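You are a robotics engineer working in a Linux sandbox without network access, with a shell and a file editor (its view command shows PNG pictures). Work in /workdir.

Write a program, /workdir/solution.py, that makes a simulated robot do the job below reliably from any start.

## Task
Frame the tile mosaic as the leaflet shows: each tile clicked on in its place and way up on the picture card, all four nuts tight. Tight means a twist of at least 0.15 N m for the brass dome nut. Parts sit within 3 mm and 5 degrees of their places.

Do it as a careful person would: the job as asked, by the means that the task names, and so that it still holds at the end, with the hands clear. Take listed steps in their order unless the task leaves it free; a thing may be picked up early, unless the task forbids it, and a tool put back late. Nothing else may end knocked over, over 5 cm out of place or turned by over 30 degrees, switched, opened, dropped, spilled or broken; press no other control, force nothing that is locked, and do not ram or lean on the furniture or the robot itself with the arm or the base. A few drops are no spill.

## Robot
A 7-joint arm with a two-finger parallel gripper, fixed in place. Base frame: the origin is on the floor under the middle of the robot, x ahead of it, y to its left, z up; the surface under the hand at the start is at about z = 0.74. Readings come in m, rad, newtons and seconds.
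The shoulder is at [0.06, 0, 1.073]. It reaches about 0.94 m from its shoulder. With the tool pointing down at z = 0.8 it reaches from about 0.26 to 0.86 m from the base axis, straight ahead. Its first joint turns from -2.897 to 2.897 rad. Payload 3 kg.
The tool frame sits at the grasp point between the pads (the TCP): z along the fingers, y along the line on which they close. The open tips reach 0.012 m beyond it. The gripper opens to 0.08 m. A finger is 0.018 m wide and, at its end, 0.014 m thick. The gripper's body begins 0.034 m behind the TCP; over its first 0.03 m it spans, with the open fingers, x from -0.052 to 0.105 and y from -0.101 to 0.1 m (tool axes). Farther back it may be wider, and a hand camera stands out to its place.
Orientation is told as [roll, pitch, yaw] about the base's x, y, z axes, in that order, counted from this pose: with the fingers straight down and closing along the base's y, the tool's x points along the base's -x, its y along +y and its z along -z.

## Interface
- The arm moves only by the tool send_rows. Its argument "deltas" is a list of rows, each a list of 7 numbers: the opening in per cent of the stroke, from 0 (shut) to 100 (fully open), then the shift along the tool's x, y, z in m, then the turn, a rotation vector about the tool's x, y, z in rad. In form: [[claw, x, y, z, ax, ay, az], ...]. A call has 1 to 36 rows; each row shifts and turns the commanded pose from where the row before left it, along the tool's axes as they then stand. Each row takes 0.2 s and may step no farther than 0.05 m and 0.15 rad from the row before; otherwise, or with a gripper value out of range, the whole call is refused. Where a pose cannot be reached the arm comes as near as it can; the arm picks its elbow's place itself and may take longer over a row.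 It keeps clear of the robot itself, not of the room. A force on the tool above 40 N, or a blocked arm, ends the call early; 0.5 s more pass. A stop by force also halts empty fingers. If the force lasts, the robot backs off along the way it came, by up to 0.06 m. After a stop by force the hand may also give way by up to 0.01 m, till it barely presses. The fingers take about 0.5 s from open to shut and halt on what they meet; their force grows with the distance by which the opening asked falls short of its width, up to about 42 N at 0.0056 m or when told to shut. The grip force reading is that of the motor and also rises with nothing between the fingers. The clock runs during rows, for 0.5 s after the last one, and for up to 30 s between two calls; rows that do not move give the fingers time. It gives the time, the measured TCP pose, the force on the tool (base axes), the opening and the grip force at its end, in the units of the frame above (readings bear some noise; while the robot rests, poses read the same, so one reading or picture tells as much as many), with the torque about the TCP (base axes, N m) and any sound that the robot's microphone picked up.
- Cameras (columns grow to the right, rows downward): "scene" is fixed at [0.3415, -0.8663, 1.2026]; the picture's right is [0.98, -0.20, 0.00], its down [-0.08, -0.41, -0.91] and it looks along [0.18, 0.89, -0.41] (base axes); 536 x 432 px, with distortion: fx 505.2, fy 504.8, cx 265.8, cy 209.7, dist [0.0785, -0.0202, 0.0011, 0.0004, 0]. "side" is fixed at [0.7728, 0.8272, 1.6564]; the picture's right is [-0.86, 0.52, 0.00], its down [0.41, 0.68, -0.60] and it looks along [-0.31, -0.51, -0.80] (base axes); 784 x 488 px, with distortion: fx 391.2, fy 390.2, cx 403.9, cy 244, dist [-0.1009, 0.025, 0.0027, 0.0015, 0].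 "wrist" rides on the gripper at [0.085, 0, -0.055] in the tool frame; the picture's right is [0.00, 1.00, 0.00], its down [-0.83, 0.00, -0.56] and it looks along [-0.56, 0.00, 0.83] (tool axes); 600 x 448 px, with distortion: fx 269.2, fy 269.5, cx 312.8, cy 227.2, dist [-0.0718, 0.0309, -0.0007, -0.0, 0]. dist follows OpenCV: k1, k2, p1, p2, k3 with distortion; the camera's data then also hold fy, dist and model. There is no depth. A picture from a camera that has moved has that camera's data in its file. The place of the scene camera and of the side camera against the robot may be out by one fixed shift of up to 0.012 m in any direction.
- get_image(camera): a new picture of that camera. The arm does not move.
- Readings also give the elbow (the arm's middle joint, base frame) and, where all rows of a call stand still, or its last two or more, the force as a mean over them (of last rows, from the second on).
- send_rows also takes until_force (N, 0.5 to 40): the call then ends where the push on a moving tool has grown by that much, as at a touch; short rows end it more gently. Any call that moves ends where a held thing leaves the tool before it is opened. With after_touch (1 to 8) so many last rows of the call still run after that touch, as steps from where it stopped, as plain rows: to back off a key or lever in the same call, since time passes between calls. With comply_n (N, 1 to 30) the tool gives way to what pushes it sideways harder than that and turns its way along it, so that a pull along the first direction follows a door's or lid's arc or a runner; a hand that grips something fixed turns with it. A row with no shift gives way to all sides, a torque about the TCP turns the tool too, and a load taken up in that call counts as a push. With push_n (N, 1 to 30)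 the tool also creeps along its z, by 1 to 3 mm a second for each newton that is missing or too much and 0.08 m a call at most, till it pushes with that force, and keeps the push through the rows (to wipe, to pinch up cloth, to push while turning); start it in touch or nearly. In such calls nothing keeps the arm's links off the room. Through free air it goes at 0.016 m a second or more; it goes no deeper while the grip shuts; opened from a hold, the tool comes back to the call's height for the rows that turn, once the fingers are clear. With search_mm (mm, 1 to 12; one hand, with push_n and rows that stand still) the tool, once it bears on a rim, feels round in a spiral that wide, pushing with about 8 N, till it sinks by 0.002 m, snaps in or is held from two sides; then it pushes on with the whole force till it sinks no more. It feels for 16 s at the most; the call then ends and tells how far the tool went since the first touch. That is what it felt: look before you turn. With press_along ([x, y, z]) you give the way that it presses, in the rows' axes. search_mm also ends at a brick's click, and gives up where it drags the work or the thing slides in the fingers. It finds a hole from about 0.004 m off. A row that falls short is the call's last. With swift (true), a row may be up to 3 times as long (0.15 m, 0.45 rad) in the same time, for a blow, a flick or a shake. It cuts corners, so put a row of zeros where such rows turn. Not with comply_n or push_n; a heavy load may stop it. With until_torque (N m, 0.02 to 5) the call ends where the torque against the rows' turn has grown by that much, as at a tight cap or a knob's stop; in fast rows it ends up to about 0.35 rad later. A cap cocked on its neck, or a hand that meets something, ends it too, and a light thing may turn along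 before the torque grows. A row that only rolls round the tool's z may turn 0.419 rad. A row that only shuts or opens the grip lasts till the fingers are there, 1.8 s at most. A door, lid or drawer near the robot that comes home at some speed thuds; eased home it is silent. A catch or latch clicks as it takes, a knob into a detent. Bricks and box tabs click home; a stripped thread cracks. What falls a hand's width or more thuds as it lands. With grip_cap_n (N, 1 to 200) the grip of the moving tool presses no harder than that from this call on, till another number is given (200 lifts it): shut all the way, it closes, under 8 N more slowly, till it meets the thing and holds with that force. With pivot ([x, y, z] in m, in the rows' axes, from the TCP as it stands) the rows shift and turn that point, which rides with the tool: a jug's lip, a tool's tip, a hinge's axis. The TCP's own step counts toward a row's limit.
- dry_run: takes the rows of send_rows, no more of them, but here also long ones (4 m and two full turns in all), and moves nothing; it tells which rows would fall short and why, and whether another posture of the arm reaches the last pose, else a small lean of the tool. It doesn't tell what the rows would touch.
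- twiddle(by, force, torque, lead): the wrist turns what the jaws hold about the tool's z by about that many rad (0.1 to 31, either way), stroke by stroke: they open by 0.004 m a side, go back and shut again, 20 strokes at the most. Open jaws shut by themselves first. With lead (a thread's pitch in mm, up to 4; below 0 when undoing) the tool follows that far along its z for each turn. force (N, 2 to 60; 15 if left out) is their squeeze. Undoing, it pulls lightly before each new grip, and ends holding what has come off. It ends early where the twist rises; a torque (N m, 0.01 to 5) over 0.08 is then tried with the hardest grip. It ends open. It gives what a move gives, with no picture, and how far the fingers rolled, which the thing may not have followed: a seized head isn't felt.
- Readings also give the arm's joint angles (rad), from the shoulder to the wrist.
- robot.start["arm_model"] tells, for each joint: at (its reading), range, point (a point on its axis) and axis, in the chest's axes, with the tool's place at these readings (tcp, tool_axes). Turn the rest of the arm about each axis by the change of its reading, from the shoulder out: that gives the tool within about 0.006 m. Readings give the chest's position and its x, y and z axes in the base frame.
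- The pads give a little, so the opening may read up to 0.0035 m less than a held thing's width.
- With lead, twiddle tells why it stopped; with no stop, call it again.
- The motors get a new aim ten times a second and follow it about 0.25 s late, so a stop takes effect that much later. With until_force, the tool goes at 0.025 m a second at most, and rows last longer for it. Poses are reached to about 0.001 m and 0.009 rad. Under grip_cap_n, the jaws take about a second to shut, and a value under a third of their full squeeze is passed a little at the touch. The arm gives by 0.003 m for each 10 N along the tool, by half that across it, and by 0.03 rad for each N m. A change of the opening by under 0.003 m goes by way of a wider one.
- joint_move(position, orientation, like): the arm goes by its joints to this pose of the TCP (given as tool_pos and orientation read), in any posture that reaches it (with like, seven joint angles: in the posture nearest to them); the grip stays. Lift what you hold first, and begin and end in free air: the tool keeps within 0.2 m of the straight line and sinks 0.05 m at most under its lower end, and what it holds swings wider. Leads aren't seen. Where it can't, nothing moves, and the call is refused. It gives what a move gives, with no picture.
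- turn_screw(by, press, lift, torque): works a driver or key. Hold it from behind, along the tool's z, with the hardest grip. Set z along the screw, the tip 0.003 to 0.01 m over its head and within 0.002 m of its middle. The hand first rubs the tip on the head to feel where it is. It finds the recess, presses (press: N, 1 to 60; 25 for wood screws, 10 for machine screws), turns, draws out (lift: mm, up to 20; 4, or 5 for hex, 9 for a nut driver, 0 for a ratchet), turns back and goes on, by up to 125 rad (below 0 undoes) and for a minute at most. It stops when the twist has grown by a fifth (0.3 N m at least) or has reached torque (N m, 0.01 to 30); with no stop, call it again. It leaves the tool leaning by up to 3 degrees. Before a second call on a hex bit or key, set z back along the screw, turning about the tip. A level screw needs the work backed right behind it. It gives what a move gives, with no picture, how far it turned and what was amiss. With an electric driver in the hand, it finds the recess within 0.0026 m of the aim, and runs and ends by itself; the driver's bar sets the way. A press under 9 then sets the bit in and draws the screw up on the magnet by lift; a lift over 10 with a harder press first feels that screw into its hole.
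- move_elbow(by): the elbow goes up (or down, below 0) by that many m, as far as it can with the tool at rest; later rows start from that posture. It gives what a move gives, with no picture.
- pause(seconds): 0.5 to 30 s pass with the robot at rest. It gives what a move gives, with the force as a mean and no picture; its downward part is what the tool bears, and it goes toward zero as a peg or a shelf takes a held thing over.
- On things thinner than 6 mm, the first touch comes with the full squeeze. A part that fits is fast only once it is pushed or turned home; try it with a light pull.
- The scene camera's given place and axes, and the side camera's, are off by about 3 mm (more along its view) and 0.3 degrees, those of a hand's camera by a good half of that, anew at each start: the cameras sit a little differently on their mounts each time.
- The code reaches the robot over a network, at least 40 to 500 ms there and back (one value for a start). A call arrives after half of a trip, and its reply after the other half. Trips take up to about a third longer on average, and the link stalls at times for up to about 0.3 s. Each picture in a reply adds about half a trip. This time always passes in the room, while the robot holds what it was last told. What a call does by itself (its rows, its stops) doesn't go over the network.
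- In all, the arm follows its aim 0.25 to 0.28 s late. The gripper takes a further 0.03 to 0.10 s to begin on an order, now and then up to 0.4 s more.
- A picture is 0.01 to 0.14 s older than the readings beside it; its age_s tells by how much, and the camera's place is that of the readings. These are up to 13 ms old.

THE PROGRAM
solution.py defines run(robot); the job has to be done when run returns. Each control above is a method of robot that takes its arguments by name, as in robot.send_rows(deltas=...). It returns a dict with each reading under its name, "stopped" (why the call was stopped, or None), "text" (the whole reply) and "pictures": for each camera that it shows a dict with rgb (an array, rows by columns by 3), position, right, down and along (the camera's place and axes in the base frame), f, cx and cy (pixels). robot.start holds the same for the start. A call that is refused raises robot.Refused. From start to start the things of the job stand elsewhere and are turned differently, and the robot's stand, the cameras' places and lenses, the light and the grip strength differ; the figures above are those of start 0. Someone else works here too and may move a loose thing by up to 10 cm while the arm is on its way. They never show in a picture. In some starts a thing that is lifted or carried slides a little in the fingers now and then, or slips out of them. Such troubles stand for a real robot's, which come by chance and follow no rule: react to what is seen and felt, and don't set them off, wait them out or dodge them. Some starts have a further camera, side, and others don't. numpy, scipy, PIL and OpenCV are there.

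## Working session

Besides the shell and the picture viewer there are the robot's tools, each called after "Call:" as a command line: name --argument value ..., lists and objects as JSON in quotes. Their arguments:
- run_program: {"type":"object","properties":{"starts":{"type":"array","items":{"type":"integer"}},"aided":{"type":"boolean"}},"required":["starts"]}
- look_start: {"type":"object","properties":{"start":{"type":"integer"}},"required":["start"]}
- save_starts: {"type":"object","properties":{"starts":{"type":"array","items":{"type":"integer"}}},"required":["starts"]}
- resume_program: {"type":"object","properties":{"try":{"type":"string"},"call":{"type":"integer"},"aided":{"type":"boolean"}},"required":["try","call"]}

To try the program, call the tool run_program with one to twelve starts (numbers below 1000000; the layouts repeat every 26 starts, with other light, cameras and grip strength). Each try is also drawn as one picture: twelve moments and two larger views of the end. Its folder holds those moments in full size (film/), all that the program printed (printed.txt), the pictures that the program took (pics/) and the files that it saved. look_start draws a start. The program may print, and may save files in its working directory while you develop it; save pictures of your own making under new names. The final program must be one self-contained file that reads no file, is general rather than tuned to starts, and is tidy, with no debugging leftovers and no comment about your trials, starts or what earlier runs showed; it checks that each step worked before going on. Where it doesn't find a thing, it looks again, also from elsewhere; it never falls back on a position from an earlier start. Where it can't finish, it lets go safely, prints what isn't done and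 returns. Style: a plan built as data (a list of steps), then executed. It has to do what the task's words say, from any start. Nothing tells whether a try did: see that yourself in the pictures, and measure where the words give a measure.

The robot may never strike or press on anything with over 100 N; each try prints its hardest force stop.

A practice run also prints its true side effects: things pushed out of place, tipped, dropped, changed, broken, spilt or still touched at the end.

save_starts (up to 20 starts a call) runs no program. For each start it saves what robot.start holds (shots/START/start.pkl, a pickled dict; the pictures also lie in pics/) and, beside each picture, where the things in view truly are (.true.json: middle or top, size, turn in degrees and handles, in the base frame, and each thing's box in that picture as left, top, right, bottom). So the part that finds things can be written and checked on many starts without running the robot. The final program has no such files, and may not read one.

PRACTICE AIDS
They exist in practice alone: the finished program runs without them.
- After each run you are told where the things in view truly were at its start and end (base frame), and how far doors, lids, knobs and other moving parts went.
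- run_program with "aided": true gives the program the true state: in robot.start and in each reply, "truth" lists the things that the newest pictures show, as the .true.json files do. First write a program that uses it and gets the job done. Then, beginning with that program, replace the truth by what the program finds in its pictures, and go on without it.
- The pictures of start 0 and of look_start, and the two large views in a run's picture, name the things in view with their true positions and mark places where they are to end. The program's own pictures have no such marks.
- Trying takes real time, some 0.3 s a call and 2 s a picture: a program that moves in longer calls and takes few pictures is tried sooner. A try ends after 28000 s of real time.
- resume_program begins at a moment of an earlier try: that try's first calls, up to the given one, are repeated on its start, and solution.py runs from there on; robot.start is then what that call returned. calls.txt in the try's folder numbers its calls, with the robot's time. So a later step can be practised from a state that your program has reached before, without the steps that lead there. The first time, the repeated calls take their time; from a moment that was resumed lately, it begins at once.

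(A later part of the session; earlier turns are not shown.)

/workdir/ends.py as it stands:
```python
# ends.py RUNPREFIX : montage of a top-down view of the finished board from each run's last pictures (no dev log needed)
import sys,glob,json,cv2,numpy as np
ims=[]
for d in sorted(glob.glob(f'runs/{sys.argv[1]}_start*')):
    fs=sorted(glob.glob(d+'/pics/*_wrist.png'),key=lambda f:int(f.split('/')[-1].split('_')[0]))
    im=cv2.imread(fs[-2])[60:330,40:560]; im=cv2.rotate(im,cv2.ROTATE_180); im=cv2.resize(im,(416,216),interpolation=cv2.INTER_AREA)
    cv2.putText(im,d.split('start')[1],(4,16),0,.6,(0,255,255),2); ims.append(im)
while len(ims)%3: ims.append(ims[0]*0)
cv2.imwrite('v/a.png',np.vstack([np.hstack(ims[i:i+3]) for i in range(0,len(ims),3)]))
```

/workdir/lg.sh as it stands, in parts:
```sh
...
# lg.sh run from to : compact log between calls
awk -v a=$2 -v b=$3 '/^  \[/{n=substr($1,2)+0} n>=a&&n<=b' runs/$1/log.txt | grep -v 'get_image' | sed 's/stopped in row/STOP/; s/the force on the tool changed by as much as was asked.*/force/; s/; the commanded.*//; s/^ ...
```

Call:
run_program --starts '[244,245,246,247,248,249,250,251,252,253,254,255]'

```text
start 244: the program ran to its end; ended at 2095 s after 961 calls; force stops 0; side effects: none; picture: runs/048_start244/film.png
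truly, at the start (base frame, m): long frame rail middle [0.365, 0.224, 0.75], turned -43.0 degrees; short frame rail middle [0.455, 0.532, 0.75], turned 44.0 degrees; long frame rail middle [0.517, 0.153, 0.75], turned -42.0 degrees; short frame rail middle [0.756, 0.113, 0.75], turned 52.0 degrees; brass dome nut middle [0.403, 0.568, 0.747], turned -54.0 degrees; brass dome nut middle [0.296, 0.388, 0.747], turned -114.0 degrees; brass dome nut middle [0.757, -0.01, 0.747], turned 64.0 degrees; brass dome nut middle [0.86, 0.124, 0.747], turned 114.0 degrees; red poured tile middle [0.812, 0.066, 0.746], turned 168.0 degrees; orange poured tile middle [0.321, 0.488, 0.746], turned 110.0 degrees; yellow poured tile middle [0.677, -0.087, 0.746], turned -49.0 degrees; green poured tile middle [0.413, 0.647, 0.746], turned 18.0 degrees; teal poured tile middle [0.311, 0.695, 0.746], turned 65.0 degrees; purple poured tile middle [0.734, -0.155, 0.746], turned -115.0 degrees; pink poured tile middle [0.182, 0.454, 0.746], turned -23.0 degrees; white poured tile middle [0.911, -0.002, 0.746], turned -139.0 degrees
truly, at the end (base frame, m): long frame rail middle [0.524, 0.239, 0.762], turned -45.0 degrees; short frame rail middle [0.453, 0.431, 0.762], turned 45.0 degrees; long frame rail middle [0.644, 0.36, 0.762], turned -45.0 degrees; short frame rail middle [0.714, 0.169, 0.762], turned 45.0 degrees; brass dome nut middle [0.653, 0.11, 0.779], turned -107.0 degrees; brass dome nut middle [0.393, 0.37, 0.779], turned -169.0 degrees; brass dome nut middle [0.774, 0.23, 0.779], turned 54.0 degrees; brass dome nut middle [0.514, 0.49, 0.779], turned -148.0 degrees; red poured tile middle [0.514, 0.417, 0.764], turned -45.0 degrees; orange poured tile middle [0.56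, 0.37, 0.764], turned -45.0 degrees; yellow poured tile middle [0.607, 0.324, 0.764], turned -45.0 degrees; green poured tile middle [0.654, 0.277, 0.764], turned -45.0 degrees; teal poured tile middle [0.7, 0.23, 0.764], turned -45.0 degrees; purple poured tile middle [0.467, 0.37, 0.764], turned -45.0 degrees; pink poured tile middle [0.514, 0.324, 0.764], turned -45.0 degrees; white poured tile middle [0.56, 0.277, 0.764], turned -45.0 degrees
"click on tile 3 of the top row": the part has slipped from the jaws.
"click on tile 5 of the top row": the part has slipped from the jaws.
"lay the bottom rail": the long rail does not go down into its place.
"put on the top left nut": the part has slipped from the jaws.
The mosaic is framed.

start 245: the program ran to its end; ended at 1759 s after 1010 calls; force stops 0; side effects: none; picture: runs/048_start245/film.png
truly, at the start (base frame, m): long frame rail middle [0.321, -0.192, 0.75], turned -134.0 degrees; short frame rail middle [0.713, -0.212, 0.75], turned 49.0 degrees; long frame rail middle [0.328, -0.28, 0.75], turned -139.0 degrees; short frame rail middle [0.271, -0.533, 0.75], turned 136.0 degrees; brass dome nut middle [0.623, 0.076, 0.747], turned 142.0 degrees; brass dome nut middle [0.688, 0.117, 0.747], turned -64.0 degrees; brass dome nut middle [0.288, -0.655, 0.747], turned 89.0 degrees; brass dome nut middle [0.027, -0.522, 0.747], turned -51.0 degrees; red poured tile middle [0.12, -0.517, 0.746], turned 125.0 degrees; orange poured tile middle [0.688, -0.124, 0.746], turned -154.0 degrees; yellow poured tile middle [0.252, -0.806, 0.746], turned -169.0 degrees; green poured tile middle [0.529, -0.108, 0.746], turned 96.0 degrees; teal poured tile middle [0.867, -0.013, 0.746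], turned -131.0 degrees; purple poured tile middle [0.207, -0.696, 0.746], turned -13.0 degrees; pink poured tile middle [0.769, -0.058, 0.746], turned 77.0 degrees; white poured tile middle [0.061, -0.436, 0.746], turned -69.0 degrees
truly, at the end (base frame, m): long frame rail middle [0.502, -0.431, 0.762], turned -135.0 degrees; short frame rail middle [0.571, -0.241, 0.762], turned -44.0 degrees; long frame rail middle [0.38, -0.313, 0.762], turned -135.0 degrees; short frame rail middle [0.312, -0.503, 0.762], turned 135.0 degrees; brass dome nut middle [0.51, -0.181, 0.779], turned 78.0 degrees; brass dome nut middle [0.631, -0.3, 0.779], turned 86.0 degrees; brass dome nut middle [0.373, -0.562, 0.779], turned 51.0 degrees; brass dome nut middle [0.252, -0.443, 0.779], turned -46.0 degrees; red poured tile middle [0.558, -0.301, 0.764], turned -135.0 degrees; orange poured tile middle [0.511, -0.348, 0.764], turned -135.0 degrees; yellow poured tile middle [0.465, -0.395, 0.764], turned -135.0 degrees; green poured tile middle [0.419, -0.442, 0.764], turned -135.0 degrees; teal poured tile middle [0.372, -0.489, 0.764], turned -135.0 degrees; purple poured tile middle [0.511, -0.254, 0.764], turned -135.0 degrees; pink poured tile middle [0.464, -0.301, 0.764], turned -134.0 degrees; white poured tile middle [0.418, -0.348, 0.764], turned -134.0 degrees
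"click on tile 3 of the top row": the part has slipped from the jaws.
"click on tile 3 of the bottom row": the part has slipped from the jaws.
The mosaic is framed.

start 246: the program ran to its end; ended at 1886 s after 1066 calls; force stops 0; side effects: none; picture: runs/048_start246/film.png
truly, at the start (base frame, m): long frame rail middle [0.27, 0.32, 0.75], turned -46.0 degrees; short frame rail middle [0.229, 0.637, 0.75], turned 45.0 degrees; long frame rail middle [0.298, 0.382, 0.75], turned -46.0 degrees; short frame rail middle [0.604, 0.302, 0.75], turned 46.0 degrees; brass dome nut middle [0.123, 0.535, 0.747], turned -3.0 degrees; brass dome nut middle [0.036, 0.646, 0.747], turned 112.0 degrees; brass dome nut middle [0.472, 0.103, 0.747], turned -116.0 degrees; brass dome nut middle [0.699, 0.22, 0.747], turned -79.0 degrees; red poured tile middle [0.669, 0.271, 0.746], turned 36.0 degrees; orange poured tile middle [0.186, 0.766, 0.746], turned 20.0 degrees; yellow poured tile middle [0.623, 0.098, 0.746], turned 13.0 degrees; green poured tile middle [-0.014, 0.579, 0.746], turned 29.0 degrees; teal poured tile middle [0.126, 0.695, 0.746], turned -109.0 degrees; purple poured tile middle [0.62, -0.01, 0.746], turned -40.0 degrees; pink poured tile middle [0.107, 0.818, 0.746], turned -68.0 degrees; white poured tile middle [0.56, 0.031, 0.746], turned 53.0 degrees
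truly, at the end (base frame, m): long frame rail middle [0.467, 0.536, 0.762], turned -45.0 degrees; short frame rail middle [0.277, 0.607, 0.762], turned 45.0 degrees; long frame rail middle [0.347, 0.416, 0.762], turned -45.0 degrees; short frame rail middle [0.537, 0.346, 0.762], turned 45.0 degrees; brass dome nut middle [0.217, 0.546, 0.779], turned -68.0 degrees; brass dome nut middle [0.337, 0.666, 0.779], turned 73.0 degrees; brass dome nut middle [0.477, 0.286, 0.779], turned -112.0 degrees; brass dome nut middle [0.597, 0.406, 0.779], turned -166.0 degrees; red poured tile middle [0.337, 0.593, 0.764], turned -45.0 degrees; orange poured tile middle [0.384, 0.546, 0.764], turned -45.0 degrees; yellow poured tile middle [0.43, 0.5, 0.764], turned -45.0 degrees; green poured tile middle [0.477, 0.453, 0.764], turned -45.0 degrees; teal poured tile middle [0.523, 0.406, 0.764], turned -45.0 degrees; purple poured tile middle [0.29, 0.546, 0.764], turned -45.0 degrees; pink poured tile middle [0.337, 0.5, 0.764], turned -45.0 degrees; white poured tile middle [0.383, 0.453, 0.764], turned -45.0 degrees
"click on tile 2 of the top row": the jaws shut to 0.000 m, not on the tile.
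The mosaic is framed.

start 247: the program ran to its end; ended at 2022 s after 1031 calls; force stops 0; side effects: none; picture: runs/048_start247/film.png
truly, at the start (base frame, m): long frame rail middle [0.375, 0.219, 0.75], turned -44.0 degrees; short frame rail middle [0.321, 0.555, 0.75], turned 19.0 degrees; long frame rail middle [0.438, 0.224, 0.75], turned -45.0 degrees; short frame rail middle [0.726, 0.156, 0.75], turned 44.0 degrees; brass dome nut middle [0.187, 0.376, 0.747], turned -108.0 degrees; brass dome nut middle [0.227, 0.447, 0.747], turned 101.0 degrees; brass dome nut middle [0.542, -0.013, 0.747], turned 75.0 degrees; brass dome nut middle [0.837, 0.248, 0.747], turned 68.0 degrees; red poured tile middle [0.849, -0.078, 0.746], turned 118.0 degrees; orange poured tile middle [0.318, 0.72, 0.746], turned 90.0 degrees; yellow poured tile middle [0.672, -0.002, 0.746], turned -94.0 degrees; green poured tile middle [0.129, 0.485, 0.746], turned -22.0 degrees; teal poured tile middle [0.2, 0.628, 0.746], turned 127.0 degrees; purple poured tile middle [0.864, 0.047, 0.746], turned -152.0 degrees; pink poured tile middle [0.05, 0.561, 0.746], turned 134.0 degrees; white poured tile middle [0.833, 0.168, 0.746], turned -123.0 degrees
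truly, at the end (base frame, m): long frame rail middle [0.572, 0.432, 0.762], turned -45.0 degrees; short frame rail middle [0.382, 0.502, 0.762], turned 45.0 degrees; long frame rail middle [0.453, 0.312, 0.762], turned -45.0 degrees; short frame rail middle [0.643, 0.241, 0.762], turned 45.0 degrees; brass dome nut middle [0.582, 0.181, 0.779], turned 162.0 degrees; brass dome nut middle [0.322, 0.441, 0.779], turned 49.0 degrees; brass dome nut middle [0.703, 0.302, 0.779], turned 75.0 degrees; brass dome nut middle [0.442, 0.562, 0.779], turned 0.0 degrees; red poured tile middle [0.442, 0.488, 0.764], turned -45.0 degrees; orange poured tile middle [0.489, 0.441, 0.764], turned -45.0 degrees; yellow poured tile middle [0.536, 0.395, 0.764], turned -45.0 degrees; green poured tile middle [0.582, 0.348, 0.764], turned -45.0 degrees; teal poured tile middle [0.629, 0.302, 0.764], turned -45.0 degrees; purple poured tile middle [0.396, 0.441, 0.764], turned -44.0 degrees; pink poured tile middle [0.442, 0.395, 0.764], turned -45.0 degrees; white poured tile middle [0.489, 0.348, 0.764], turned -45.0 degrees
"click on tile 3 of the top row": the part has slipped from the jaws.
"click on tile 3 of the bottom row": the jaws shut to 0.000 m, not on the tile.
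"put on the bottom left nut": the part has slipped from the jaws.
"put on the top left nut": the part has slipped from the jaws.
"put on the top left nut": something lies where the nut was to be laid.
"put on the top left nut": something lies where the nut was to be laid.
"put on the top left nut": something lies where the nut was to be laid.
"put on the top left nut": something lies where the nut was to be laid.
"put on the top left nut": something lies where the nut was to be laid.
The mosaic is framed.

start 248: the program ran to its end; ended at 1695 s after 922 calls; force stops 0; side effects: none; picture: runs/048_start248/film.png
truly, at the start (base frame, m): long frame rail middle [0.36, 0.198, 0.75], turned -95.0 degrees; short frame rail middle [0.561, 0.405, 0.75], turned -2.0 degrees; long frame rail middle [0.43, 0.154, 0.75], turned -89.0 degrees; short frame rail middle [0.462, -0.094, 0.75], turned 177.0 degrees; brass dome nut middle [0.356, 0.47, 0.747], turned -1.0 degrees; brass dome nut middle [0.539, 0.548, 0.747], turned 157.0 degrees; brass dome nut middle [0.448, -0.27, 0.747], turned -40.0 degrees; brass dome nut middle [0.356, -0.149, 0.747], turned 36.0 degrees; red poured tile middle [0.628, -0.374, 0.746], turned -72.0 degrees; orange poured tile middle [0.605, 0.521, 0.746], turned 138.0 degrees; yellow poured tile middle [0.594, -0.241, 0.746], turned -79.0 degrees; green poured tile middle [0.414, 0.437, 0.746], turned -96.0 degrees; teal poured tile middle [0.641, 0.641, 0.746], turned 94.0 degrees; purple poured tile middle [0.699, -0.164, 0.746], turned 87.0 degrees; pink poured tile middle [0.358, 0.559, 0.746], turned -41.0 degrees; white poured tile middle [0.381, -0.253, 0.746], turned 114.0 degrees
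truly, at the end (base frame, m): long frame rail middle [0.66, 0.15, 0.762], turned -90.0 degrees; short frame rail middle [0.574, 0.334, 0.762], turned 0.0 degrees; long frame rail middle [0.49, 0.149, 0.762], turned -90.0 degrees; short frame rail middle [0.576, -0.034, 0.762], turned -180.0 degrees; brass dome nut middle [0.489, 0.333, 0.779], turned -58.0 degrees; brass dome nut middle [0.659, 0.334, 0.779], turned 119.0 degrees; brass dome nut middle [0.661, -0.034, 0.779], turned -26.0 degrees; brass dome nut middle [0.491, -0.035, 0.779], turned 46.0 degrees; red poured tile middle [0.607, 0.282, 0.764], turned -90.0 degrees; orange poured tile middle [0.608, 0.216, 0.764], turned -89.0 degrees; yellow poured tile middle [0.608, 0.15, 0.764], turned -90.0 degrees; green poured tile middle [0.608, 0.084, 0.764], turned -89.0 degrees; teal poured tile middle [0.608, 0.018, 0.764], turned -90.0 degrees; purple poured tile middle [0.541, 0.281, 0.764], turned -89.0 degrees; pink poured tile middle [0.542, 0.215, 0.764], turned -90.0 degrees; white poured tile middle [0.542, 0.149, 0.764], turned -90.0 degrees
"lay the left rail": the short rail does not go down into its place.
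"lay the left rail": the part has slipped from the jaws.
The mosaic is framed.

start 249: the program ran to its end; ended at 2158 s after 999 calls; force stops 0; side effects: none; picture: runs/048_start249/film.png
truly, at the start (base frame, m): long frame rail middle [0.46, 0.116, 0.75], turned -85.0 degrees; short frame rail middle [0.682, 0.337, 0.75], turned -6.0 degrees; long frame rail middle [0.538, 0.066, 0.75], turned 92.0 degrees; short frame rail middle [0.67, -0.132, 0.75], turned 5.0 degrees; brass dome nut middle [0.671, 0.408, 0.747], turned 51.0 degrees; brass dome nut middle [0.66, 0.596, 0.747], turned -114.0 degrees; brass dome nut middle [0.63, -0.302, 0.747], turned 58.0 degrees; brass dome nut middle [0.579, -0.311, 0.747], turned 169.0 degrees; red poured tile middle [0.733, -0.22, 0.746], turned 14.0 degrees; orange poured tile middle [0.758, 0.471, 0.746], turned 161.0 degrees; yellow poured tile middle [0.795, -0.337, 0.746], turned 88.0 degrees; green poured tile middle [0.587, 0.427, 0.746], turned -26.0 degrees; teal poured tile middle [0.558, 0.636, 0.746], turned 152.0 degrees; purple poured tile middle [0.51, -0.208, 0.746], turned -142.0 degrees; pink poured tile middle [0.507, 0.512, 0.746], turned -10.0 degrees; white poured tile middle [0.561, -0.399, 0.746], turned 5.0 degrees
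truly, at the end (base frame, m): long frame rail middle [0.761, 0.099, 0.762], turned -90.0 degrees; short frame rail middle [0.676, 0.284, 0.762], turned 0.0 degrees; long frame rail middle [0.591, 0.099, 0.762], turned 90.0 degrees; short frame rail middle [0.676, -0.085, 0.762], turned 0.0 degrees; brass dome nut middle [0.59, 0.283, 0.779], turned 37.0 degrees; brass dome nut middle [0.76, 0.283, 0.779], turned 82.0 degrees; brass dome nut middle [0.76, -0.085, 0.779], turned 49.0 degrees; brass dome nut middle [0.59, -0.085, 0.779], turned 164.0 degrees; red poured tile middle [0.708, 0.231, 0.764], turned -90.0 degrees; orange poured tile middle [0.708, 0.165, 0.764], turned -90.0 degrees; yellow poured tile middle [0.708, 0.099, 0.764], turned -90.0 degrees; green poured tile middle [0.708, 0.033, 0.764], turned -90.0 degrees; teal poured tile middle [0.708, -0.033, 0.764], turned -90.0 degrees; purple poured tile middle [0.642, 0.231, 0.764], turned -90.0 degrees; pink poured tile middle [0.642, 0.165, 0.764], turned -90.0 degrees; white poured tile middle [0.642, 0.099, 0.764], turned -90.0 degrees
"put on the bottom left nut": the nut does not sit right.
The mosaic is framed.

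start 250: the program ran to its end; ended at 1966 s after 986 calls; force stops 0; side effects: none; picture: runs/048_start250/film.png
truly, at the start (base frame, m): long frame rail middle [0.277, 0.292, 0.75], turned -48.0 degrees; short frame rail middle [0.263, 0.677, 0.75], turned 9.0 degrees; long frame rail middle [0.337, 0.323, 0.75], turned -45.0 degrees; short frame rail middle [0.657, 0.304, 0.75], turned 33.0 degrees; brass dome nut middle [0.104, 0.554, 0.747], turned -167.0 degrees; brass dome nut middle [-0.002, 0.607, 0.747], turned -67.0 degrees; brass dome nut middle [0.563, 0.008, 0.747], turned -73.0 degrees; brass dome nut middle [0.703, -0.017, 0.747], turned 54.0 degrees; red poured tile middle [0.803, 0.307, 0.746], turned -60.0 degrees; orange poured tile middle [0.016, 0.791, 0.746], turned 107.0 degrees; yellow poured tile middle [0.762, 0.086, 0.746], turned 74.0 degrees; green poured tile middle [0.183, 0.534, 0.746], turned 62.0 degrees; teal poured tile middle [0.093, 0.68, 0.746], turned 96.0 degrees; purple poured tile middle [0.636, 0.095, 0.746], turned 138.0 degrees; pink poured tile middle [0.072, 0.487, 0.746], turned 118.0 degrees; white poured tile middle [0.865, 0.193, 0.746], turned 147.0 degrees
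truly, at the end (base frame, m): long frame rail middle [0.382, 0.381, 0.762], turned -45.0 degrees; short frame rail middle [0.31, 0.571, 0.762], turned 46.0 degrees; long frame rail middle [0.502, 0.502, 0.762], turned -45.0 degrees; short frame rail middle [0.573, 0.312, 0.762], turned 45.0 degrees; brass dome nut middle [0.251, 0.511, 0.779], turned -144.0 degrees; brass dome nut middle [0.37, 0.632, 0.779], turned 30.0 degrees; brass dome nut middle [0.633, 0.373, 0.779], turned -67.0 degrees; brass dome nut middle [0.513, 0.252, 0.779], turned 57.0 degrees; red poured tile middle [0.371, 0.558, 0.764], turned -44.0 degrees; orange poured tile middle [0.418, 0.512, 0.764], turned -45.0 degrees; yellow poured tile middle [0.465, 0.466, 0.764], turned -45.0 degrees; green poured tile middle [0.512, 0.419, 0.764], turned -45.0 degrees; teal poured tile middle [0.559, 0.373, 0.764], turned -44.0 degrees; purple poured tile middle [0.325, 0.511, 0.764], turned -45.0 degrees; pink poured tile middle [0.372, 0.465, 0.764], turned -45.0 degrees; white poured tile middle [0.419, 0.419, 0.764], turned -44.0 degrees
"click on tile 2 of the bottom row": the part has slipped from the jaws.
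"lay the top rail": the part has slipped from the jaws.
"lay the top rail": the tile is not down on its seat.
"click on tile 3 of the top row": the part has slipped from the jaws.
The mosaic is framed.

start 251: the program ran to its end; ended at 1616 s after 837 calls; force stops 1, the hardest at 40 N; side effects: none; picture: runs/048_start251/film.png
truly, at the start (base frame, m): long frame rail middle [0.179, 0.312, 0.75], turned -45.0 degrees; short frame rail middle [0.238, 0.638, 0.75], turned 47.0 degrees; long frame rail middle [0.292, 0.289, 0.75], turned -51.0 degrees; short frame rail middle [0.542, 0.276, 0.75], turned 45.0 degrees; brass dome nut middle [0.274, 0.759, 0.747], turned -114.0 degrees; brass dome nut middle [0.092, 0.486, 0.747], turned 70.0 degrees; brass dome nut middle [0.51, 0.155, 0.747], turned 167.0 degrees; brass dome nut middle [0.517, 0.096, 0.747], turned -36.0 degrees; red poured tile middle [0.67, 0.263, 0.746], turned 122.0 degrees; orange poured tile middle [0.141, 0.701, 0.746], turned -176.0 degrees; yellow poured tile middle [0.624, 0.154, 0.746], turned -167.0 degrees; green poured tile middle [0.064, 0.764, 0.746], turned -102.0 degrees; teal poured tile middle [0.105, 0.596, 0.746], turned 118.0 degrees; purple poured tile middle [0.467, 0.032, 0.746], turned 105.0 degrees; pink poured tile middle [-0.079, 0.601, 0.746], turned -35.0 degrees; white poured tile middle [0.678, -0.009, 0.746], turned 176.0 degrees
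truly, at the end (base frame, m): long frame rail middle [0.31, 0.381, 0.762], turned -45.0 degrees; short frame rail middle [0.24, 0.572, 0.762], turned 45.0 degrees; long frame rail middle [0.43, 0.502, 0.762], turned -45.0 degrees; short frame rail middle [0.5, 0.311, 0.762], turned 45.0 degrees; brass dome nut middle [0.3, 0.632, 0.779], turned -124.0 degrees; brass dome nut middle [0.18, 0.512, 0.779], turned 36.0 degrees; brass dome nut middle [0.561, 0.372, 0.779], turned 142.0 degrees; brass dome nut middle [0.44, 0.251, 0.779], turned -32.0 degrees; red poured tile middle [0.3, 0.558, 0.764], turned -45.0 degrees; orange poured tile middle [0.347, 0.512, 0.764], turned -45.0 degrees; yellow poured tile middle [0.394, 0.465, 0.764], turned -45.0 degrees; green poured tile middle [0.44, 0.418, 0.764], turned -45.0 degrees; teal poured tile middle [0.487, 0.372, 0.764], turned -45.0 degrees; purple poured tile middle [0.254, 0.512, 0.764], turned -45.0 degrees; pink poured tile middle [0.3, 0.465, 0.764], turned -45.0 degrees; white poured tile middle [0.347, 0.418, 0.764], turned -45.0 degrees
"lay the bottom rail": the long rail does not sit right.
The mosaic is framed.

start 252: the program ran to its end; ended at 2015 s after 1244 calls; force stops 0; side effects: none; picture: runs/048_start252/film.png
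truly, at the start (base frame, m): long frame rail middle [0.46, 0.06, 0.75], turned -90.0 degrees; short frame rail middle [0.683, 0.326, 0.75], turned -3.0 degrees; long frame rail middle [0.526, -0.019, 0.75], turned -94.0 degrees; short frame rail middle [0.698, -0.194, 0.75], turned 8.0 degrees; brass dome nut middle [0.425, 0.451, 0.747], turned 39.0 degrees; brass dome nut middle [0.545, 0.251, 0.747], turned 113.0 degrees; brass dome nut middle [0.696, -0.312, 0.747], turned -155.0 degrees; brass dome nut middle [0.784, -0.256, 0.747], turned -150.0 degrees; red poured tile middle [0.814, -0.44, 0.746], turned -150.0 degrees; orange poured tile middle [0.449, 0.3, 0.746], turned 74.0 degrees; yellow poured tile middle [0.762, -0.339, 0.746], turned -147.0 degrees; green poured tile middle [0.505, 0.392, 0.746], turned 111.0 degrees; teal poured tile middle [0.648, 0.587, 0.746], turned -112.0 degrees; purple poured tile middle [0.476, -0.313, 0.746], turned 81.0 degrees; pink poured tile middle [0.608, 0.468, 0.746], turned -147.0 degrees; white poured tile middle [0.644, -0.384, 0.746], turned -18.0 degrees
truly, at the end (base frame, m): long frame rail middle [0.59, 0.05, 0.762], turned -90.0 degrees; short frame rail middle [0.676, 0.233, 0.762], turned 0.0 degrees; long frame rail middle [0.76, 0.049, 0.762], turned -90.0 degrees; short frame rail middle [0.674, -0.135, 0.762], turned -1.0 degrees; brass dome nut middle [0.761, 0.233, 0.779], turned -141.0 degrees; brass dome nut middle [0.591, 0.234, 0.779], turned 78.0 degrees; brass dome nut middle [0.589, -0.134, 0.779], turned -167.0 degrees; brass dome nut middle [0.759, -0.135, 0.779], turned 163.0 degrees; red poured tile middle [0.708, 0.181, 0.764], turned -91.0 degrees; orange poured tile middle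 [0.708, 0.115, 0.764], turned -91.0 degrees; yellow poured tile middle [0.708, 0.049, 0.764], turned -90.0 degrees; green poured tile middle [0.707, -0.017, 0.764], turned -90.0 degrees; teal poured tile middle [0.707, -0.083, 0.764], turned -90.0 degrees; purple poured tile middle [0.642, 0.181, 0.764], turned -91.0 degrees; pink poured tile middle [0.642, 0.115, 0.764], turned -90.0 degrees; white poured tile middle [0.642, 0.049, 0.764], turned -90.0 degrees
"click on tile 1 of the top row": the jaws shut to 0.000 m, not on the tile.
The mosaic is framed.

start 253: the program ran to its end; ended at 1721 s after 872 calls; force stops 0; side effects: none; picture: runs/048_start253/film.png
truly, at the start (base frame, m): long frame rail middle [0.212, 0.259, 0.75], turned -45.0 degrees; short frame rail middle [0.256, 0.632, 0.75], turned 55.0 degrees; long frame rail middle [0.295, 0.27, 0.75], turned -53.0 degrees; short frame rail middle [0.627, 0.269, 0.75], turned -142.0 degrees; brass dome nut middle [-0.001, 0.53, 0.747], turned -151.0 degrees; brass dome nut middle [0.125, 0.42, 0.747], turned -31.0 degrees; brass dome nut middle [0.825, 0.04, 0.747], turned 49.0 degrees; brass dome nut middle [0.582, 0.03, 0.747], turned -131.0 degrees; red poured tile middle [0.475, 0.089, 0.746], turned -124.0 degrees; orange poured tile middle [0.061, 0.613, 0.746], turned 120.0 degrees; yellow poured tile middle [0.548, 0.138, 0.746], turned -20.0 degrees; green poured tile middle [0.101, 0.703, 0.746], turned -138.0 degrees; teal poured tile middle [0.016, 0.748, 0.746], turned -151.0 degrees; purple poured tile middle [0.57, -0.044, 0.746], turned -70.0 degrees; pink poured tile middle [0.246, 0.766, 0.746], turned 67.0 degrees; white poured tile middle [0.744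, 0.059, 0.746], turned 141.0 degrees
truly, at the end (base frame, m): long frame rail middle [0.347, 0.346, 0.762], turned -44.0 degrees; short frame rail middle [0.275, 0.535, 0.762], turned 45.0 degrees; long frame rail middle [0.466, 0.467, 0.762], turned -44.0 degrees; short frame rail middle [0.538, 0.278, 0.762], turned -134.0 degrees; brass dome nut middle [0.335, 0.596, 0.779], turned 147.0 degrees; brass dome nut middle [0.216, 0.475, 0.779], turned -85.0 degrees; brass dome nut middle [0.478, 0.217, 0.779], turned 72.0 degrees; brass dome nut middle [0.597, 0.338, 0.779], turned -127.0 degrees; red poured tile middle [0.336, 0.523, 0.764], turned -45.0 degrees; orange poured tile middle [0.383, 0.477, 0.764], turned -45.0 degrees; yellow poured tile middle [0.43, 0.43, 0.764], turned -44.0 degrees; green poured tile middle [0.477, 0.384, 0.764], turned -45.0 degrees; teal poured tile middle [0.524, 0.338, 0.764], turned -45.0 degrees; purple poured tile middle [0.289, 0.476, 0.764], turned -45.0 degrees; pink poured tile middle [0.336, 0.43, 0.764], turned -45.0 degrees; white poured tile middle [0.383, 0.383, 0.764], turned -45.0 degrees
"click on tile 3 of the bottom row": the part has slipped from the jaws.
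"click on tile 3 of the bottom row": the part has slipped from the jaws.
"click on tile 5 of the bottom row": the jaws shut to 0.000 m, not on the tile.
"lay the bottom rail": the long rail does not lie as it did.
"lay the bottom rail": the long rail does not lie as it did.
The mosaic is framed.

start 254: the program ran to its end; ended at 1689 s after 955 calls; force stops 0; side effects: none; picture: runs/048_start254/film.png
truly, at the start (base frame, m): long frame rail middle [0.429, 0.155, 0.75], turned -88.0 degrees; short frame rail middle [0.648, 0.336, 0.75], turned 4.0 degrees; long frame rail middle [0.495, 0.156, 0.75], turned 91.0 degrees; short frame rail middle [0.608, -0.183, 0.75], turned -2.0 degrees; brass dome nut middle [0.422, 0.424, 0.747], turned -86.0 degrees; brass dome nut middle [0.379, 0.401, 0.747], turned 160.0 degrees; brass dome nut middle [0.48, -0.073, 0.747], turned -9.0 degrees; brass dome nut middle [0.382, -0.233, 0.747], turned -159.0 degrees; red poured tile middle [0.666, -0.399, 0.746], turned -76.0 degrees; orange poured tile middle [0.657, 0.505, 0.746], turned -124.0 degrees; yellow poured tile middle [0.7, -0.256, 0.746], turned 2.0 degrees; green poured tile middle [0.429, 0.495, 0.746], turned 156.0 degrees; teal poured tile middle [0.619, 0.65, 0.746], turned 94.0 degrees; purple poured tile middle [0.497, -0.379, 0.746], turned -128.0 degrees; pink poured tile middle [0.57, 0.411, 0.746], turned 124.0 degrees; white poured tile middle [0.585, -0.247, 0.746], turned 83.0 degrees
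truly, at the end (base frame, m): long frame rail middle [0.71, 0.099, 0.762], turned -90.0 degrees; short frame rail middle [0.625, 0.284, 0.762], turned 0.0 degrees; long frame rail middle [0.539, 0.1, 0.762], turned 90.0 degrees; short frame rail middle [0.625, -0.085, 0.762], turned 0.0 degrees; brass dome nut middle [0.539, 0.283, 0.779], turned -151.0 degrees; brass dome nut middle [0.709, 0.284, 0.779], turned 101.0 degrees; brass dome nut middle [0.71, -0.084, 0.779], turned -171.0 degrees; brass dome nut middle [0.54, -0.085, 0.779], turned -156.0 degrees; red poured tile middle [0.658, 0.232, 0.764], turned -90.0 degrees; orange poured tile middle [0.658, 0.166, 0.764], turned -90.0 degrees; yellow poured tile middle [0.658, 0.1, 0.764], turned -90.0 degrees; green poured tile middle [0.658, 0.034, 0.764], turned -90.0 degrees; teal poured tile middle [0.658, -0.032, 0.764], turned -90.0 degrees; purple poured tile middle [0.592, 0.232, 0.764], turned -90.0 degrees; pink poured tile middle [0.592, 0.166, 0.764], turned -90.0 degrees; white poured tile middle [0.592, 0.1, 0.764], turned -90.0 degrees
The mosaic is framed.

start 255: the program ran to its end; ended at 1721 s after 929 calls; force stops 0; side effects: none; picture: runs/048_start255/film.png
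truly, at the start (base frame, m): long frame rail middle [0.377, 0.168, 0.75], turned -45.0 degrees; short frame rail middle [0.301, 0.56, 0.75], turned 64.0 degrees; long frame rail middle [0.406, 0.257, 0.75], turned -48.0 degrees; short frame rail middle [0.646, 0.165, 0.75], turned 51.0 degrees; brass dome nut middle [0.3, 0.659, 0.747], turned 39.0 degrees; brass dome nut middle [0.15, 0.593, 0.747], turned 162.0 degrees; brass dome nut middle [0.56, 0.066, 0.747], turned 93.0 degrees; brass dome nut middle [0.861, 0.22, 0.747], turned 74.0 degrees; red poured tile middle [0.874, 0.14, 0.746], turned -167.0 degrees; orange poured tile middle [0.217, 0.427, 0.746], turned -27.0 degrees; yellow poured tile middle [0.849, 0.046, 0.746], turned 72.0 degrees; green poured tile middle [0.091, 0.525, 0.746], turned 47.0 degrees; teal poured tile middle [0.108, 0.681, 0.746], turned -107.0 degrees; purple poured tile middle [0.637, -0.034, 0.746], turned 5.0 degrees; pink poured tile middle [0.003, 0.589, 0.746], turned -95.0 degrees; white poured tile middle [0.718, 0.09, 0.746], turned 42.0 degrees
truly, at the end (base frame, m): long frame rail middle [0.452, 0.312, 0.762], turned -45.0 degrees; short frame rail middle [0.383, 0.502, 0.762], turned 45.0 degrees; long frame rail middle [0.573, 0.432, 0.762], turned -45.0 degrees; short frame rail middle [0.643, 0.241, 0.762], turned 45.0 degrees; brass dome nut middle [0.323, 0.442, 0.779], turned -13.0 degrees; brass dome nut middle [0.582, 0.181, 0.779], turned 82.0 degrees; brass dome nut middle [0.703, 0.301, 0.779], turned 80.0 degrees; brass dome nut middle [0.443, 0.562, 0.779], turned 72.0 degrees; red poured tile middle [0.443, 0.488, 0.764], turned -45.0 degrees; orange poured tile middle [0.489, 0.442, 0.764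], turned -45.0 degrees; yellow poured tile middle [0.536, 0.395, 0.764], turned -45.0 degrees; green poured tile middle [0.583, 0.348, 0.764], turned -45.0 degrees; teal poured tile middle [0.629, 0.301, 0.764], turned -45.0 degrees; purple poured tile middle [0.396, 0.442, 0.764], turned -45.0 degrees; pink poured tile middle [0.443, 0.395, 0.764], turned -45.0 degrees; white poured tile middle [0.489, 0.348, 0.764], turned -45.0 degrees
"click on tile 5 of the top row": a finger met something beside the tile.
"lay the bottom rail": the long rail does not lie as it did.
"lay the right rail": the short rail does not go down into its place.
The mosaic is framed.
```

```bash
cd /workdir; rm -rf src_ctx10a; cp -r src src_ctx10a; python3 ends.py 048; grep -h "^proud" runs/048_*/log.txt | awk '{k=($2=="tile")?"tile":$(NF-1); a[k]=a[k]" "$NF} END{for(k in a) print k, a[k]}'; grep -c crack runs/048_*/log.txt | tr '\n' ' '; for f in runs/048_*/log.txt; do awk '/^STEP/{s=$0} /^left/ && s~/(left|right) rail/{gsub(/[\[\]]/," "); printf "%s %.1f ", substr($2,1,1), $5} /^release/ && s~/(left|right) rail/{printf "| "}' $f; echo; done
```

```text
nut  0.9 0.7 0.5 0.7 0.9 0.5 0.7 0.4 0.6 0.5 0.6 0.6 0.6 0.5 0.5 0.6 1.1 1.0 1.2 1.1 1.0 1.1 1.2 0.9 0.6 0.9 1.0 0.9 0.9 0.9 0.9 0.7 0.6 0.7 0.9 0.7 1.0 0.5 0.9 0.6 0.9 0.6 0.7 0.6 0.8 0.9 0.5 0.6 0.4 0.6 0.6 0.6 0.5 0.7 0.7 0.7 0.6 0.6 0.5 0.6 0.8 0.6 0.8 0.5 0.4 0.2 0.4 0.4 0.4 0.3 0.4 0.5 0.3 0.3 0.3 0.2 0.4 0.2 0.2 0.1 0.4 0.3 0.2 0.3 0.4 0.5 0.4 0.4 0.6 0.5 0.4 0.6 0.7 0.7 0.5 0.5
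rail  0.5 0.6 0.5 0.7 0.6 0.5 0.6 0.6 1.2 1.1 0.9 1.2 0.9 1.1 0.7 0.9 0.5 0.7 0.7 0.7 0.7 0.6 0.9 0.9 0.6 0.7 0.7 0.4 0.7 0.7 0.9 0.6 0.4 0.4 0.5 0.5 0.1 0.1 0.3 0.1 0.2 0.3 0.3 0.5 0.7 0.6 0.6 0.6
tile  0.8 0.8 0.8 0.9 0.7 0.8 0.7 1.2 1.2 1.3 1.0 1.1 0.9 1.2 1.1 0.8 0.7 1.0 1.1 0.9 0.8 0.8 7.0 0.6 1.0 0.8 0.6 0.6 0.6 0.5 0.5 0.5 0.5 0.4 0.5 0.5 0.5 0.6 0.7 0.9 0.9
runs/048_start244/log.txt:0 runs/048_start245/log.txt:0 runs/048_start246/log.txt:0 runs/048_start247/log.txt:0 runs/048_start248/log.txt:0 runs/048_start249/log.txt:0 runs/048_start250/log.txt:0 runs/048_start251/log.txt:0 runs/048_start252/log.txt:0 runs/048_start253/log.txt:0 runs/048_start254/log.txt:0 runs/048_start255/log.txt:0 a -0.6 | a -0.4 | 
a -0.3 | a 10.4 l 10.4 f 0.5 | 
a 5.1 l 4.7 f -1.0 | a 0.0 | 
a -0.6 | a -0.1 | 
a 6.0 l 5.4 f 5.5 f 5.4 a 5.7 f 5.6 f 5.5 | a 4.7 l 4.7 f -1.2 | a 4.8 l 4.8 f 4.3 f -1.3 | 
a -0.8 | a 0.0 | 
a 0.0 | a 16.9 l 15.1 l 15.4 f 9.2 f 9.0 a 0.4 | 
a 0.2 | a 5.1 l 5.1 f -0.7 | 
a 15.0 l 15.0 f 5.0 f -0.7 | a -0.3 | 
a 0.2 | a -0.0 | 
a -0.1 | a 5.5 l 5.5 f -0.3 | 
a -0.2 | a 17.7 l 17.7 l 17.6 f 4.4 f 4.6 a 17.3 f 4.2 f 3.6 | a 5.3 l 5.1 f 4.7 f 4.9 a 5.0 f 4.4 f -1.3 | 
```

View /workdir/v/a.png

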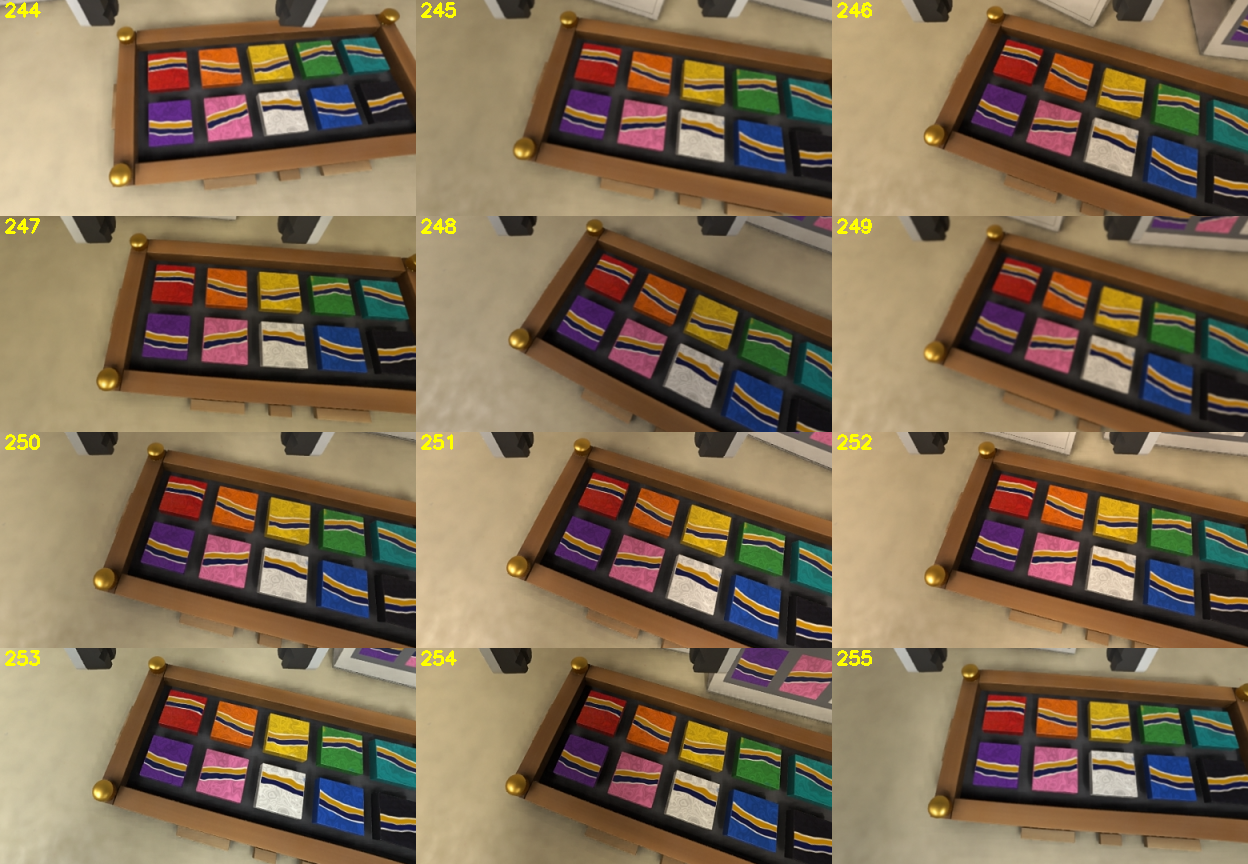

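```bash
cd /workdir; n=$(grep -m1 "^STEP put on the top left nut" runs/048_start247/log.txt | awk '{print $NF}'); grep -A400 -m1 "^STEP put on the top left nut" runs/048_start247/log.txt | grep -E "^(STEP|Trouble|stray|grasp|held|close|release)|until_force" | sed -E 's/stopped in row/STOP/; s/the force on the tool.*//; s/, / /g' | cut -c1-190 | head -60
```

```text
STEP put on the top left nut 679
grasp the top left nut False None 0.46 [0.8345 0.2485 0.7546] [ 0.2631 -0.15   -0.    ] 0.039999999999999994
close 1.0 [ 0.9183 -0.4693  0.    ]
  [684] send until_force=6 n=9 claw=40.0 sum=[ 3.6 -0.1 24.3] | t 1371.5 [0.8365 0.2483 0.7538] [0.003 -0.146 0.257] F [0.3 1.5 0.1] M [0.01 -0.01 0.01] w 0.0401  
held nut [-0.8237 -0.0547  0.2897] [0. 0. 0.] 0.95 0.95
  [689] send until_force=3 n=15 claw=0.0 sum=[ 8.3 -0.1 55.4] | t 1382.3 [0.7379 0.229 0.7602] [0.002 -0.148 1.522] F [-1.0 0.6 -0.6] M [0.0 0.0 -0.02] w 0.0211  
  [690] send until_force=3 n=12 claw=0.0 sum=[ 2.  -0.  13.5] | t 1384.8 [0.7387 0.2288 0.7537] [0.002 -0.148 1.522] F [-0.6 -0.8 -0.1] M [0.02 0.05 -0.01] w 0.0211 STOP 9: 
release 0.0 0.0
stray 0.94 [260.4632  58.9371   7.8132] 0.03 False True
grasp the top left nut True None 0.0 [0.7386 0.2293 0.7543] [-2.8565  0.      0.    ] 0.039999999999999994
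close 1.0 [-0.0605 -0.1     0.    ]
  [705] send until_force=6 n=8 claw=40.0 sum=[ 0.1  0.  23.6] | t 1429.4 [0.7382 0.2279 0.7544] [0.0 -0.005 -2.956] F [0.4 0.4 0.3] M [-0.01 0.0 0.02] w 0.0398  
Trouble with "put on the top left nut": the part has slipped from the jaws.
STEP put on the top left nut 708
stray 0.93 [  32.1079 -160.3886    7.498 ] 3.12 False False
grasp the top left nut False None 0.71 [0.4237 0.2314 0.7562] [ 1.9986 -0.35   -0.0137] 0.039999999999999994
close 1.0 [0.2751 0.1802 0.    ]
  [732] send until_force=6 n=8 claw=40.0 sum=[ 8.1  0.3 22.3] | t 1521.6 [0.4223 0.2319 0.7562] [-0.014 -0.349 1.998] F [0.4 0.2 0.1] M [-0.04 0.0 -0.03] w 0.0401  
held nut [-0.1072  0.1185 -0.0809] [0. 0. 0.] 0.73 0.73
  [737] send until_force=3 n=15 claw=0.0 sum=[-52.3   0.   20. ] | t 1533.8 [0.3653 0.2508 0.7922] [-0.002 1.203 0.686] F [0.0 0.0 0.4] M [-0.01 -0.04 0.01] w 0.0216 STOP 14: 
Trouble with "put on the top left nut": something lies where the nut was to be laid.
STEP put on the top left nut 737
held nut [-0.016   0.0157  0.0082] [0. 0. 0.] 0.73 0.73
  [741] send until_force=3 n=15 claw=0.0 sum=[-52.    0.1  20.7] | t 1540.6 [0.3643 0.25 0.7904] [-0.007 1.192 0.681] F [0.5 -0.4 -0.2] M [0.04 0.0 -0.02] w 0.0216 STOP 15: 
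Trouble with "put on the top left nut": something lies where the nut was to be laid.
STEP put on the top left nut 741
held nut [ 0.0119 -0.0036 -0.0101] [0. 0. 0.] 0.73 0.73
  [745] send until_force=3 n=15 claw=0.0 sum=[-52.2   0.   20.2] | t 1547.4 [0.3654 0.2506 0.7919] [0.001 1.197 0.68] F [-0.3 -0.1 1.3] M [0.07 -0.08 0.01] w 0.0216 STOP 15: 
Trouble with "put on the top left nut": something lies where the nut was to be laid.
STEP put on the top left nut 745
held nut [-0.0022 -0.0001  0.0018] [0. 0. 0.] 0.73 0.73
  [749] send until_force=3 n=15 claw=0.0 sum=[-52.2   0.   20.2] | t 1554.2 [0.3655 0.2502 0.7912] [0.002 1.196 0.68] F [-0.7 -0.1 -0.6] M [-0.02 0.01 0.0] w 0.0216 STOP 15: 
Trouble with "put on the top left nut": something lies where the nut was to be laid.
STEP put on the top left nut 749
held nut [-0.0045 -0.0012  0.0071] [0. 0. 0.] 0.73 0.73
  [753] send until_force=3 n=15 claw=0.0 sum=[-52.2   0.   20.2] | t 1561.0 [0.3657 0.2501 0.7911] [0.0 1.197 0.679] F [0.7 0.5 -1.0] M [-0.01 0.0 -0.04] w 0.0216 STOP 15: 
Trouble with "put on the top left nut": something lies where the nut was to be laid.
STEP put on the top left nut 753
held nut [-0.0065  0.0018  0.0026] [0. 0. 0.] 0.73 0.73
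  [757] send until_force=3 n=15 claw=0.0 sum=[-52.2   0.   20.2] | t 1568.0 [0.3651 0.2494 0.7835] [-0.002 1.201 0.677] F [-0.1 -0.4 -0.2] M [0.02 0.0 0.02] w 0.0216  
  [758] send until_force=3 n=6 claw=0.0 sum=[-5.6  0.   2.2] | t 1569.8 [0.3649 0.2497 0.7771] [-0.002 1.201 0.677] F [-0.1 -0.5 -0.8] M [-0.02 -0.01 0.01] w 0.0216  
release 0.0 0.0
stray 0.99 [ -19.8078 -196.2753   10.7199] 1.61 False False
grasp the top left nut False None 0.75 [0.3564 0.2444 0.7603] [ 0.6832 -0.3496 -0.0528] 0.039999999999999994
close 1.0 [ 0.326  -0.2757  0.    ]
  [772] send until_force=6 n=8 claw=40.0 sum=[ 8.2  1.3 22.5] | t 1609.9 [0.3567 0.2437 0.7602] [-0.058 -0.351 0.681] F [-0.3 -0.5 0.4] M [0.0 -0.03 -0.01] w 0.0402  
held nut [ 0.0505  0.0536 -0.2705] [0. 0. 0.] 0.83 0.83
  [777] send until_force=3 n=15 claw=0.0 sum=[-42.1  -0.1  37. ] | t 1622.5 [0.223 0.4049 0.7635] [0.002 0.85 2.37] F [-1.2 0.2 -0.3] M [0.01 -0.02 -0.02] w 0.0211  
  [778] send until_force=3 n=12 claw=0.0 sum=[-10.1  -0.    8.9] | t 1624.6 [0.2241 0.4037 0.7586] [0.002 0.85 2.37] F [-0.1 -0.3 0.7] M [-0.01 0.0 0.0] w 0.0211 STOP 7: 
release 0.0 0.0
stray 0.95 [-216.0691 -180.7419    8.0372] 0.05 False True
grasp the top left nut True None 0.01 [0.232  0.3961 0.7543] [-2.1768  0.      0.    ] 0.039999999999999994
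close 1.0 [0.1067 0.0222 0.    ]
  [794] send until_force=6 n=8 claw=40.0 sum=[-0.   0.  22.6] | t 1671.1 [0.2302 0.3964 0.7544] [-0.002 0.0 -2.189] F [-0.7 0.1 -0.4] M [-0.01 0.04 0.0] w 0.0399  
held nut [-0.5006  0.0759  0.0645] [0. 0. 0.] 1.0 1.0
  [802] send until_force=6 n=8 claw=0.0 sum=[-0.  -0.1  8.9] | t 1683.3 [0.4426 0.5621 0.7923] [0.006 0.002 -2.533] F [-0.6 0.0 -0.4] M [0.01 0.01 0.03] w 0.0208 STOP 7: 
release 0.0 0.0029
STEP tighten the top left nut 805
  [809] send until_force=6 n=8 claw=30.0 sum=[-0.   0.1 23. ] | t 1693.4 [0.4421 0.562 0.787] [-0.005 0.0 -2.524] F [-0.1 0.7 0.4] M [0.0 0.03 0.04] w 0.0298  
  [876] send until_force=9 n=20 claw=0.0 sum=[-0.1  0.  22.9] | t 1820.0 [0.4429 0.5621 0.7993] [0.0 0.003 3.14] F [-0.2 0.2 0.7] M [-0.01 -0.02 -0.02] w 0.0 STOP 18: 
```

```bash
cd /workdir; grep -n -B6 -A3 -E "above|over 40|40 N" runs/048_start251/log.txt | sed -E 's/, / /g' | cut -c1-260 | head -30; grep -A70 -m1 "^STEP lay the bottom rail" runs/048_start251/log.txt | grep -E "^(STEP|Trouble|stray|grasp|held|close|release|left|confirm|proud)" | cut -c1-150
```

```text
253-board [-0.0939 -0.5477 -0.    ] -2.590946495352437
254-  [170] send n=4 claw=0.0 sum=[-0.2  1.6 33.5] | t 367.2 [0.3938 0.3719 0.7859] [-0.003 0.014 2.358] F [0.22 0.06 -0.58] M [0.01 -0.02 0.0] w 0.0493  
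255-  [171] send until_force=6 n=6 claw=0.0 sum=[-0.1  0.   6.4] | t 369.2 [0.3938 0.3723 0.7793] [-0.003 0.014 2.358] F [-0.1 0.7 -0.4] M [0.01 -0.02 0.01] w 0.0493  
256-left align [-0.169   0.5714  2.82  ]
257-release 0.002780026497097806 0.0028
258-  [172] send n=1 claw=0.0 sum=[ 0.  -0.  -2.8] | t 370.1 [0.3938 0.3723 0.7815] [-0.002 0.014 2.358] F [0.0 -0.2 -0.2] M [0.01 0.0 -0.02] w 0.0493  
259:  [173] send n=1 claw=59.3 sum=[0. 0. 0.] | t 371.0 [0.3935 0.3722 0.7823] [-0.005 0.014 2.358] F [-1.46 -1.24 4.35] M [0.08 -0.04 0.03] w 0.0594 stopped in row 1: the force on the tool passed its limit at 40 N (the readings are from af 
260-  [174] send n=1 claw=59.3 sum=[0. 0. 0.] | t 371.9 [0.3935 0.3723 0.7824] [-0.005 0.014 2.358] F [-0.42 -0.42 1.69] M [0.06 -0.01 -0.02] w 0.0594  
261-  [175] send n=12 claw=59.3 sum=[  1.   -0.4 -75. ] | t 375.0 [0.3926 0.3718 0.8569] [-0.002 0.014 2.358] F [-0.03 -0.17 -0.09] M [-0.03 0.01 0.0] w 0.0595  
262-  [176] send n=5 claw=0.0 sum=[ 0.4 -0.8 40.4] | t 376.7 [0.3947 0.3718 0.8156] [0.0 -0.002 2.356] F [-0.01 0.01 -0.06] M [0.02 0.02 0.03] w 0.0189  
STEP lay the bottom rail 206
grasp the bottom rail True None 0.58 [0.1721 0.3219 0.7605] [2.379 0.    0.   ] 0.039999999999999994
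close 0.88 [-3.492 -0.32   0.   ]
held long rail [-0.0001  0.169   0.5528] [0.0473 0.1667 0.3534] 0.95 0.95
left align [ 0.4116 -0.2586 13.8492]
left lower [ 0.4116  0.2414 13.6492]
left feel [3.2116 1.9414 9.1492]
left feel [-0.4884  1.7414  0.0492]
release 0.010829614962230373 0.0286
confirm the bottom rail 0.29 [ 0.113   0.2296 -0.011 ] [-0.2721 -2.7481  4.8728]
confirm the bottom rail 0.44 [ 0.03   -0.5204  0.6036] [ 0.2605 -1.2528 -0.1037]
confirm the bottom rail 0.28 [ 0.0505 -0.0786  0.123 ] [-0.4407 -0.3381 -1.9505]
confirm the bottom rail 0.28 [ 0.146  -0.5757  0.042 ] [ 0.3393 -2.6803  5.1656]
Trouble with "lay the bottom rail": the long rail does not sit right.
STEP lay the bottom rail 234
stray 0.84 [  4.0159 -83.0618  21.2366] 0.02 False False
grasp the bottom rail False None 1.05 [0.2536 0.4316 0.7715] [-0.6952  0.      0.0237] 0.03
close 0.93 [0.1872 0.1194 0.    ]
held long rail [ 0.0002  0.0388 -0.2097] [0.0103 4.4885 3.1831] 0.92 0.92
```

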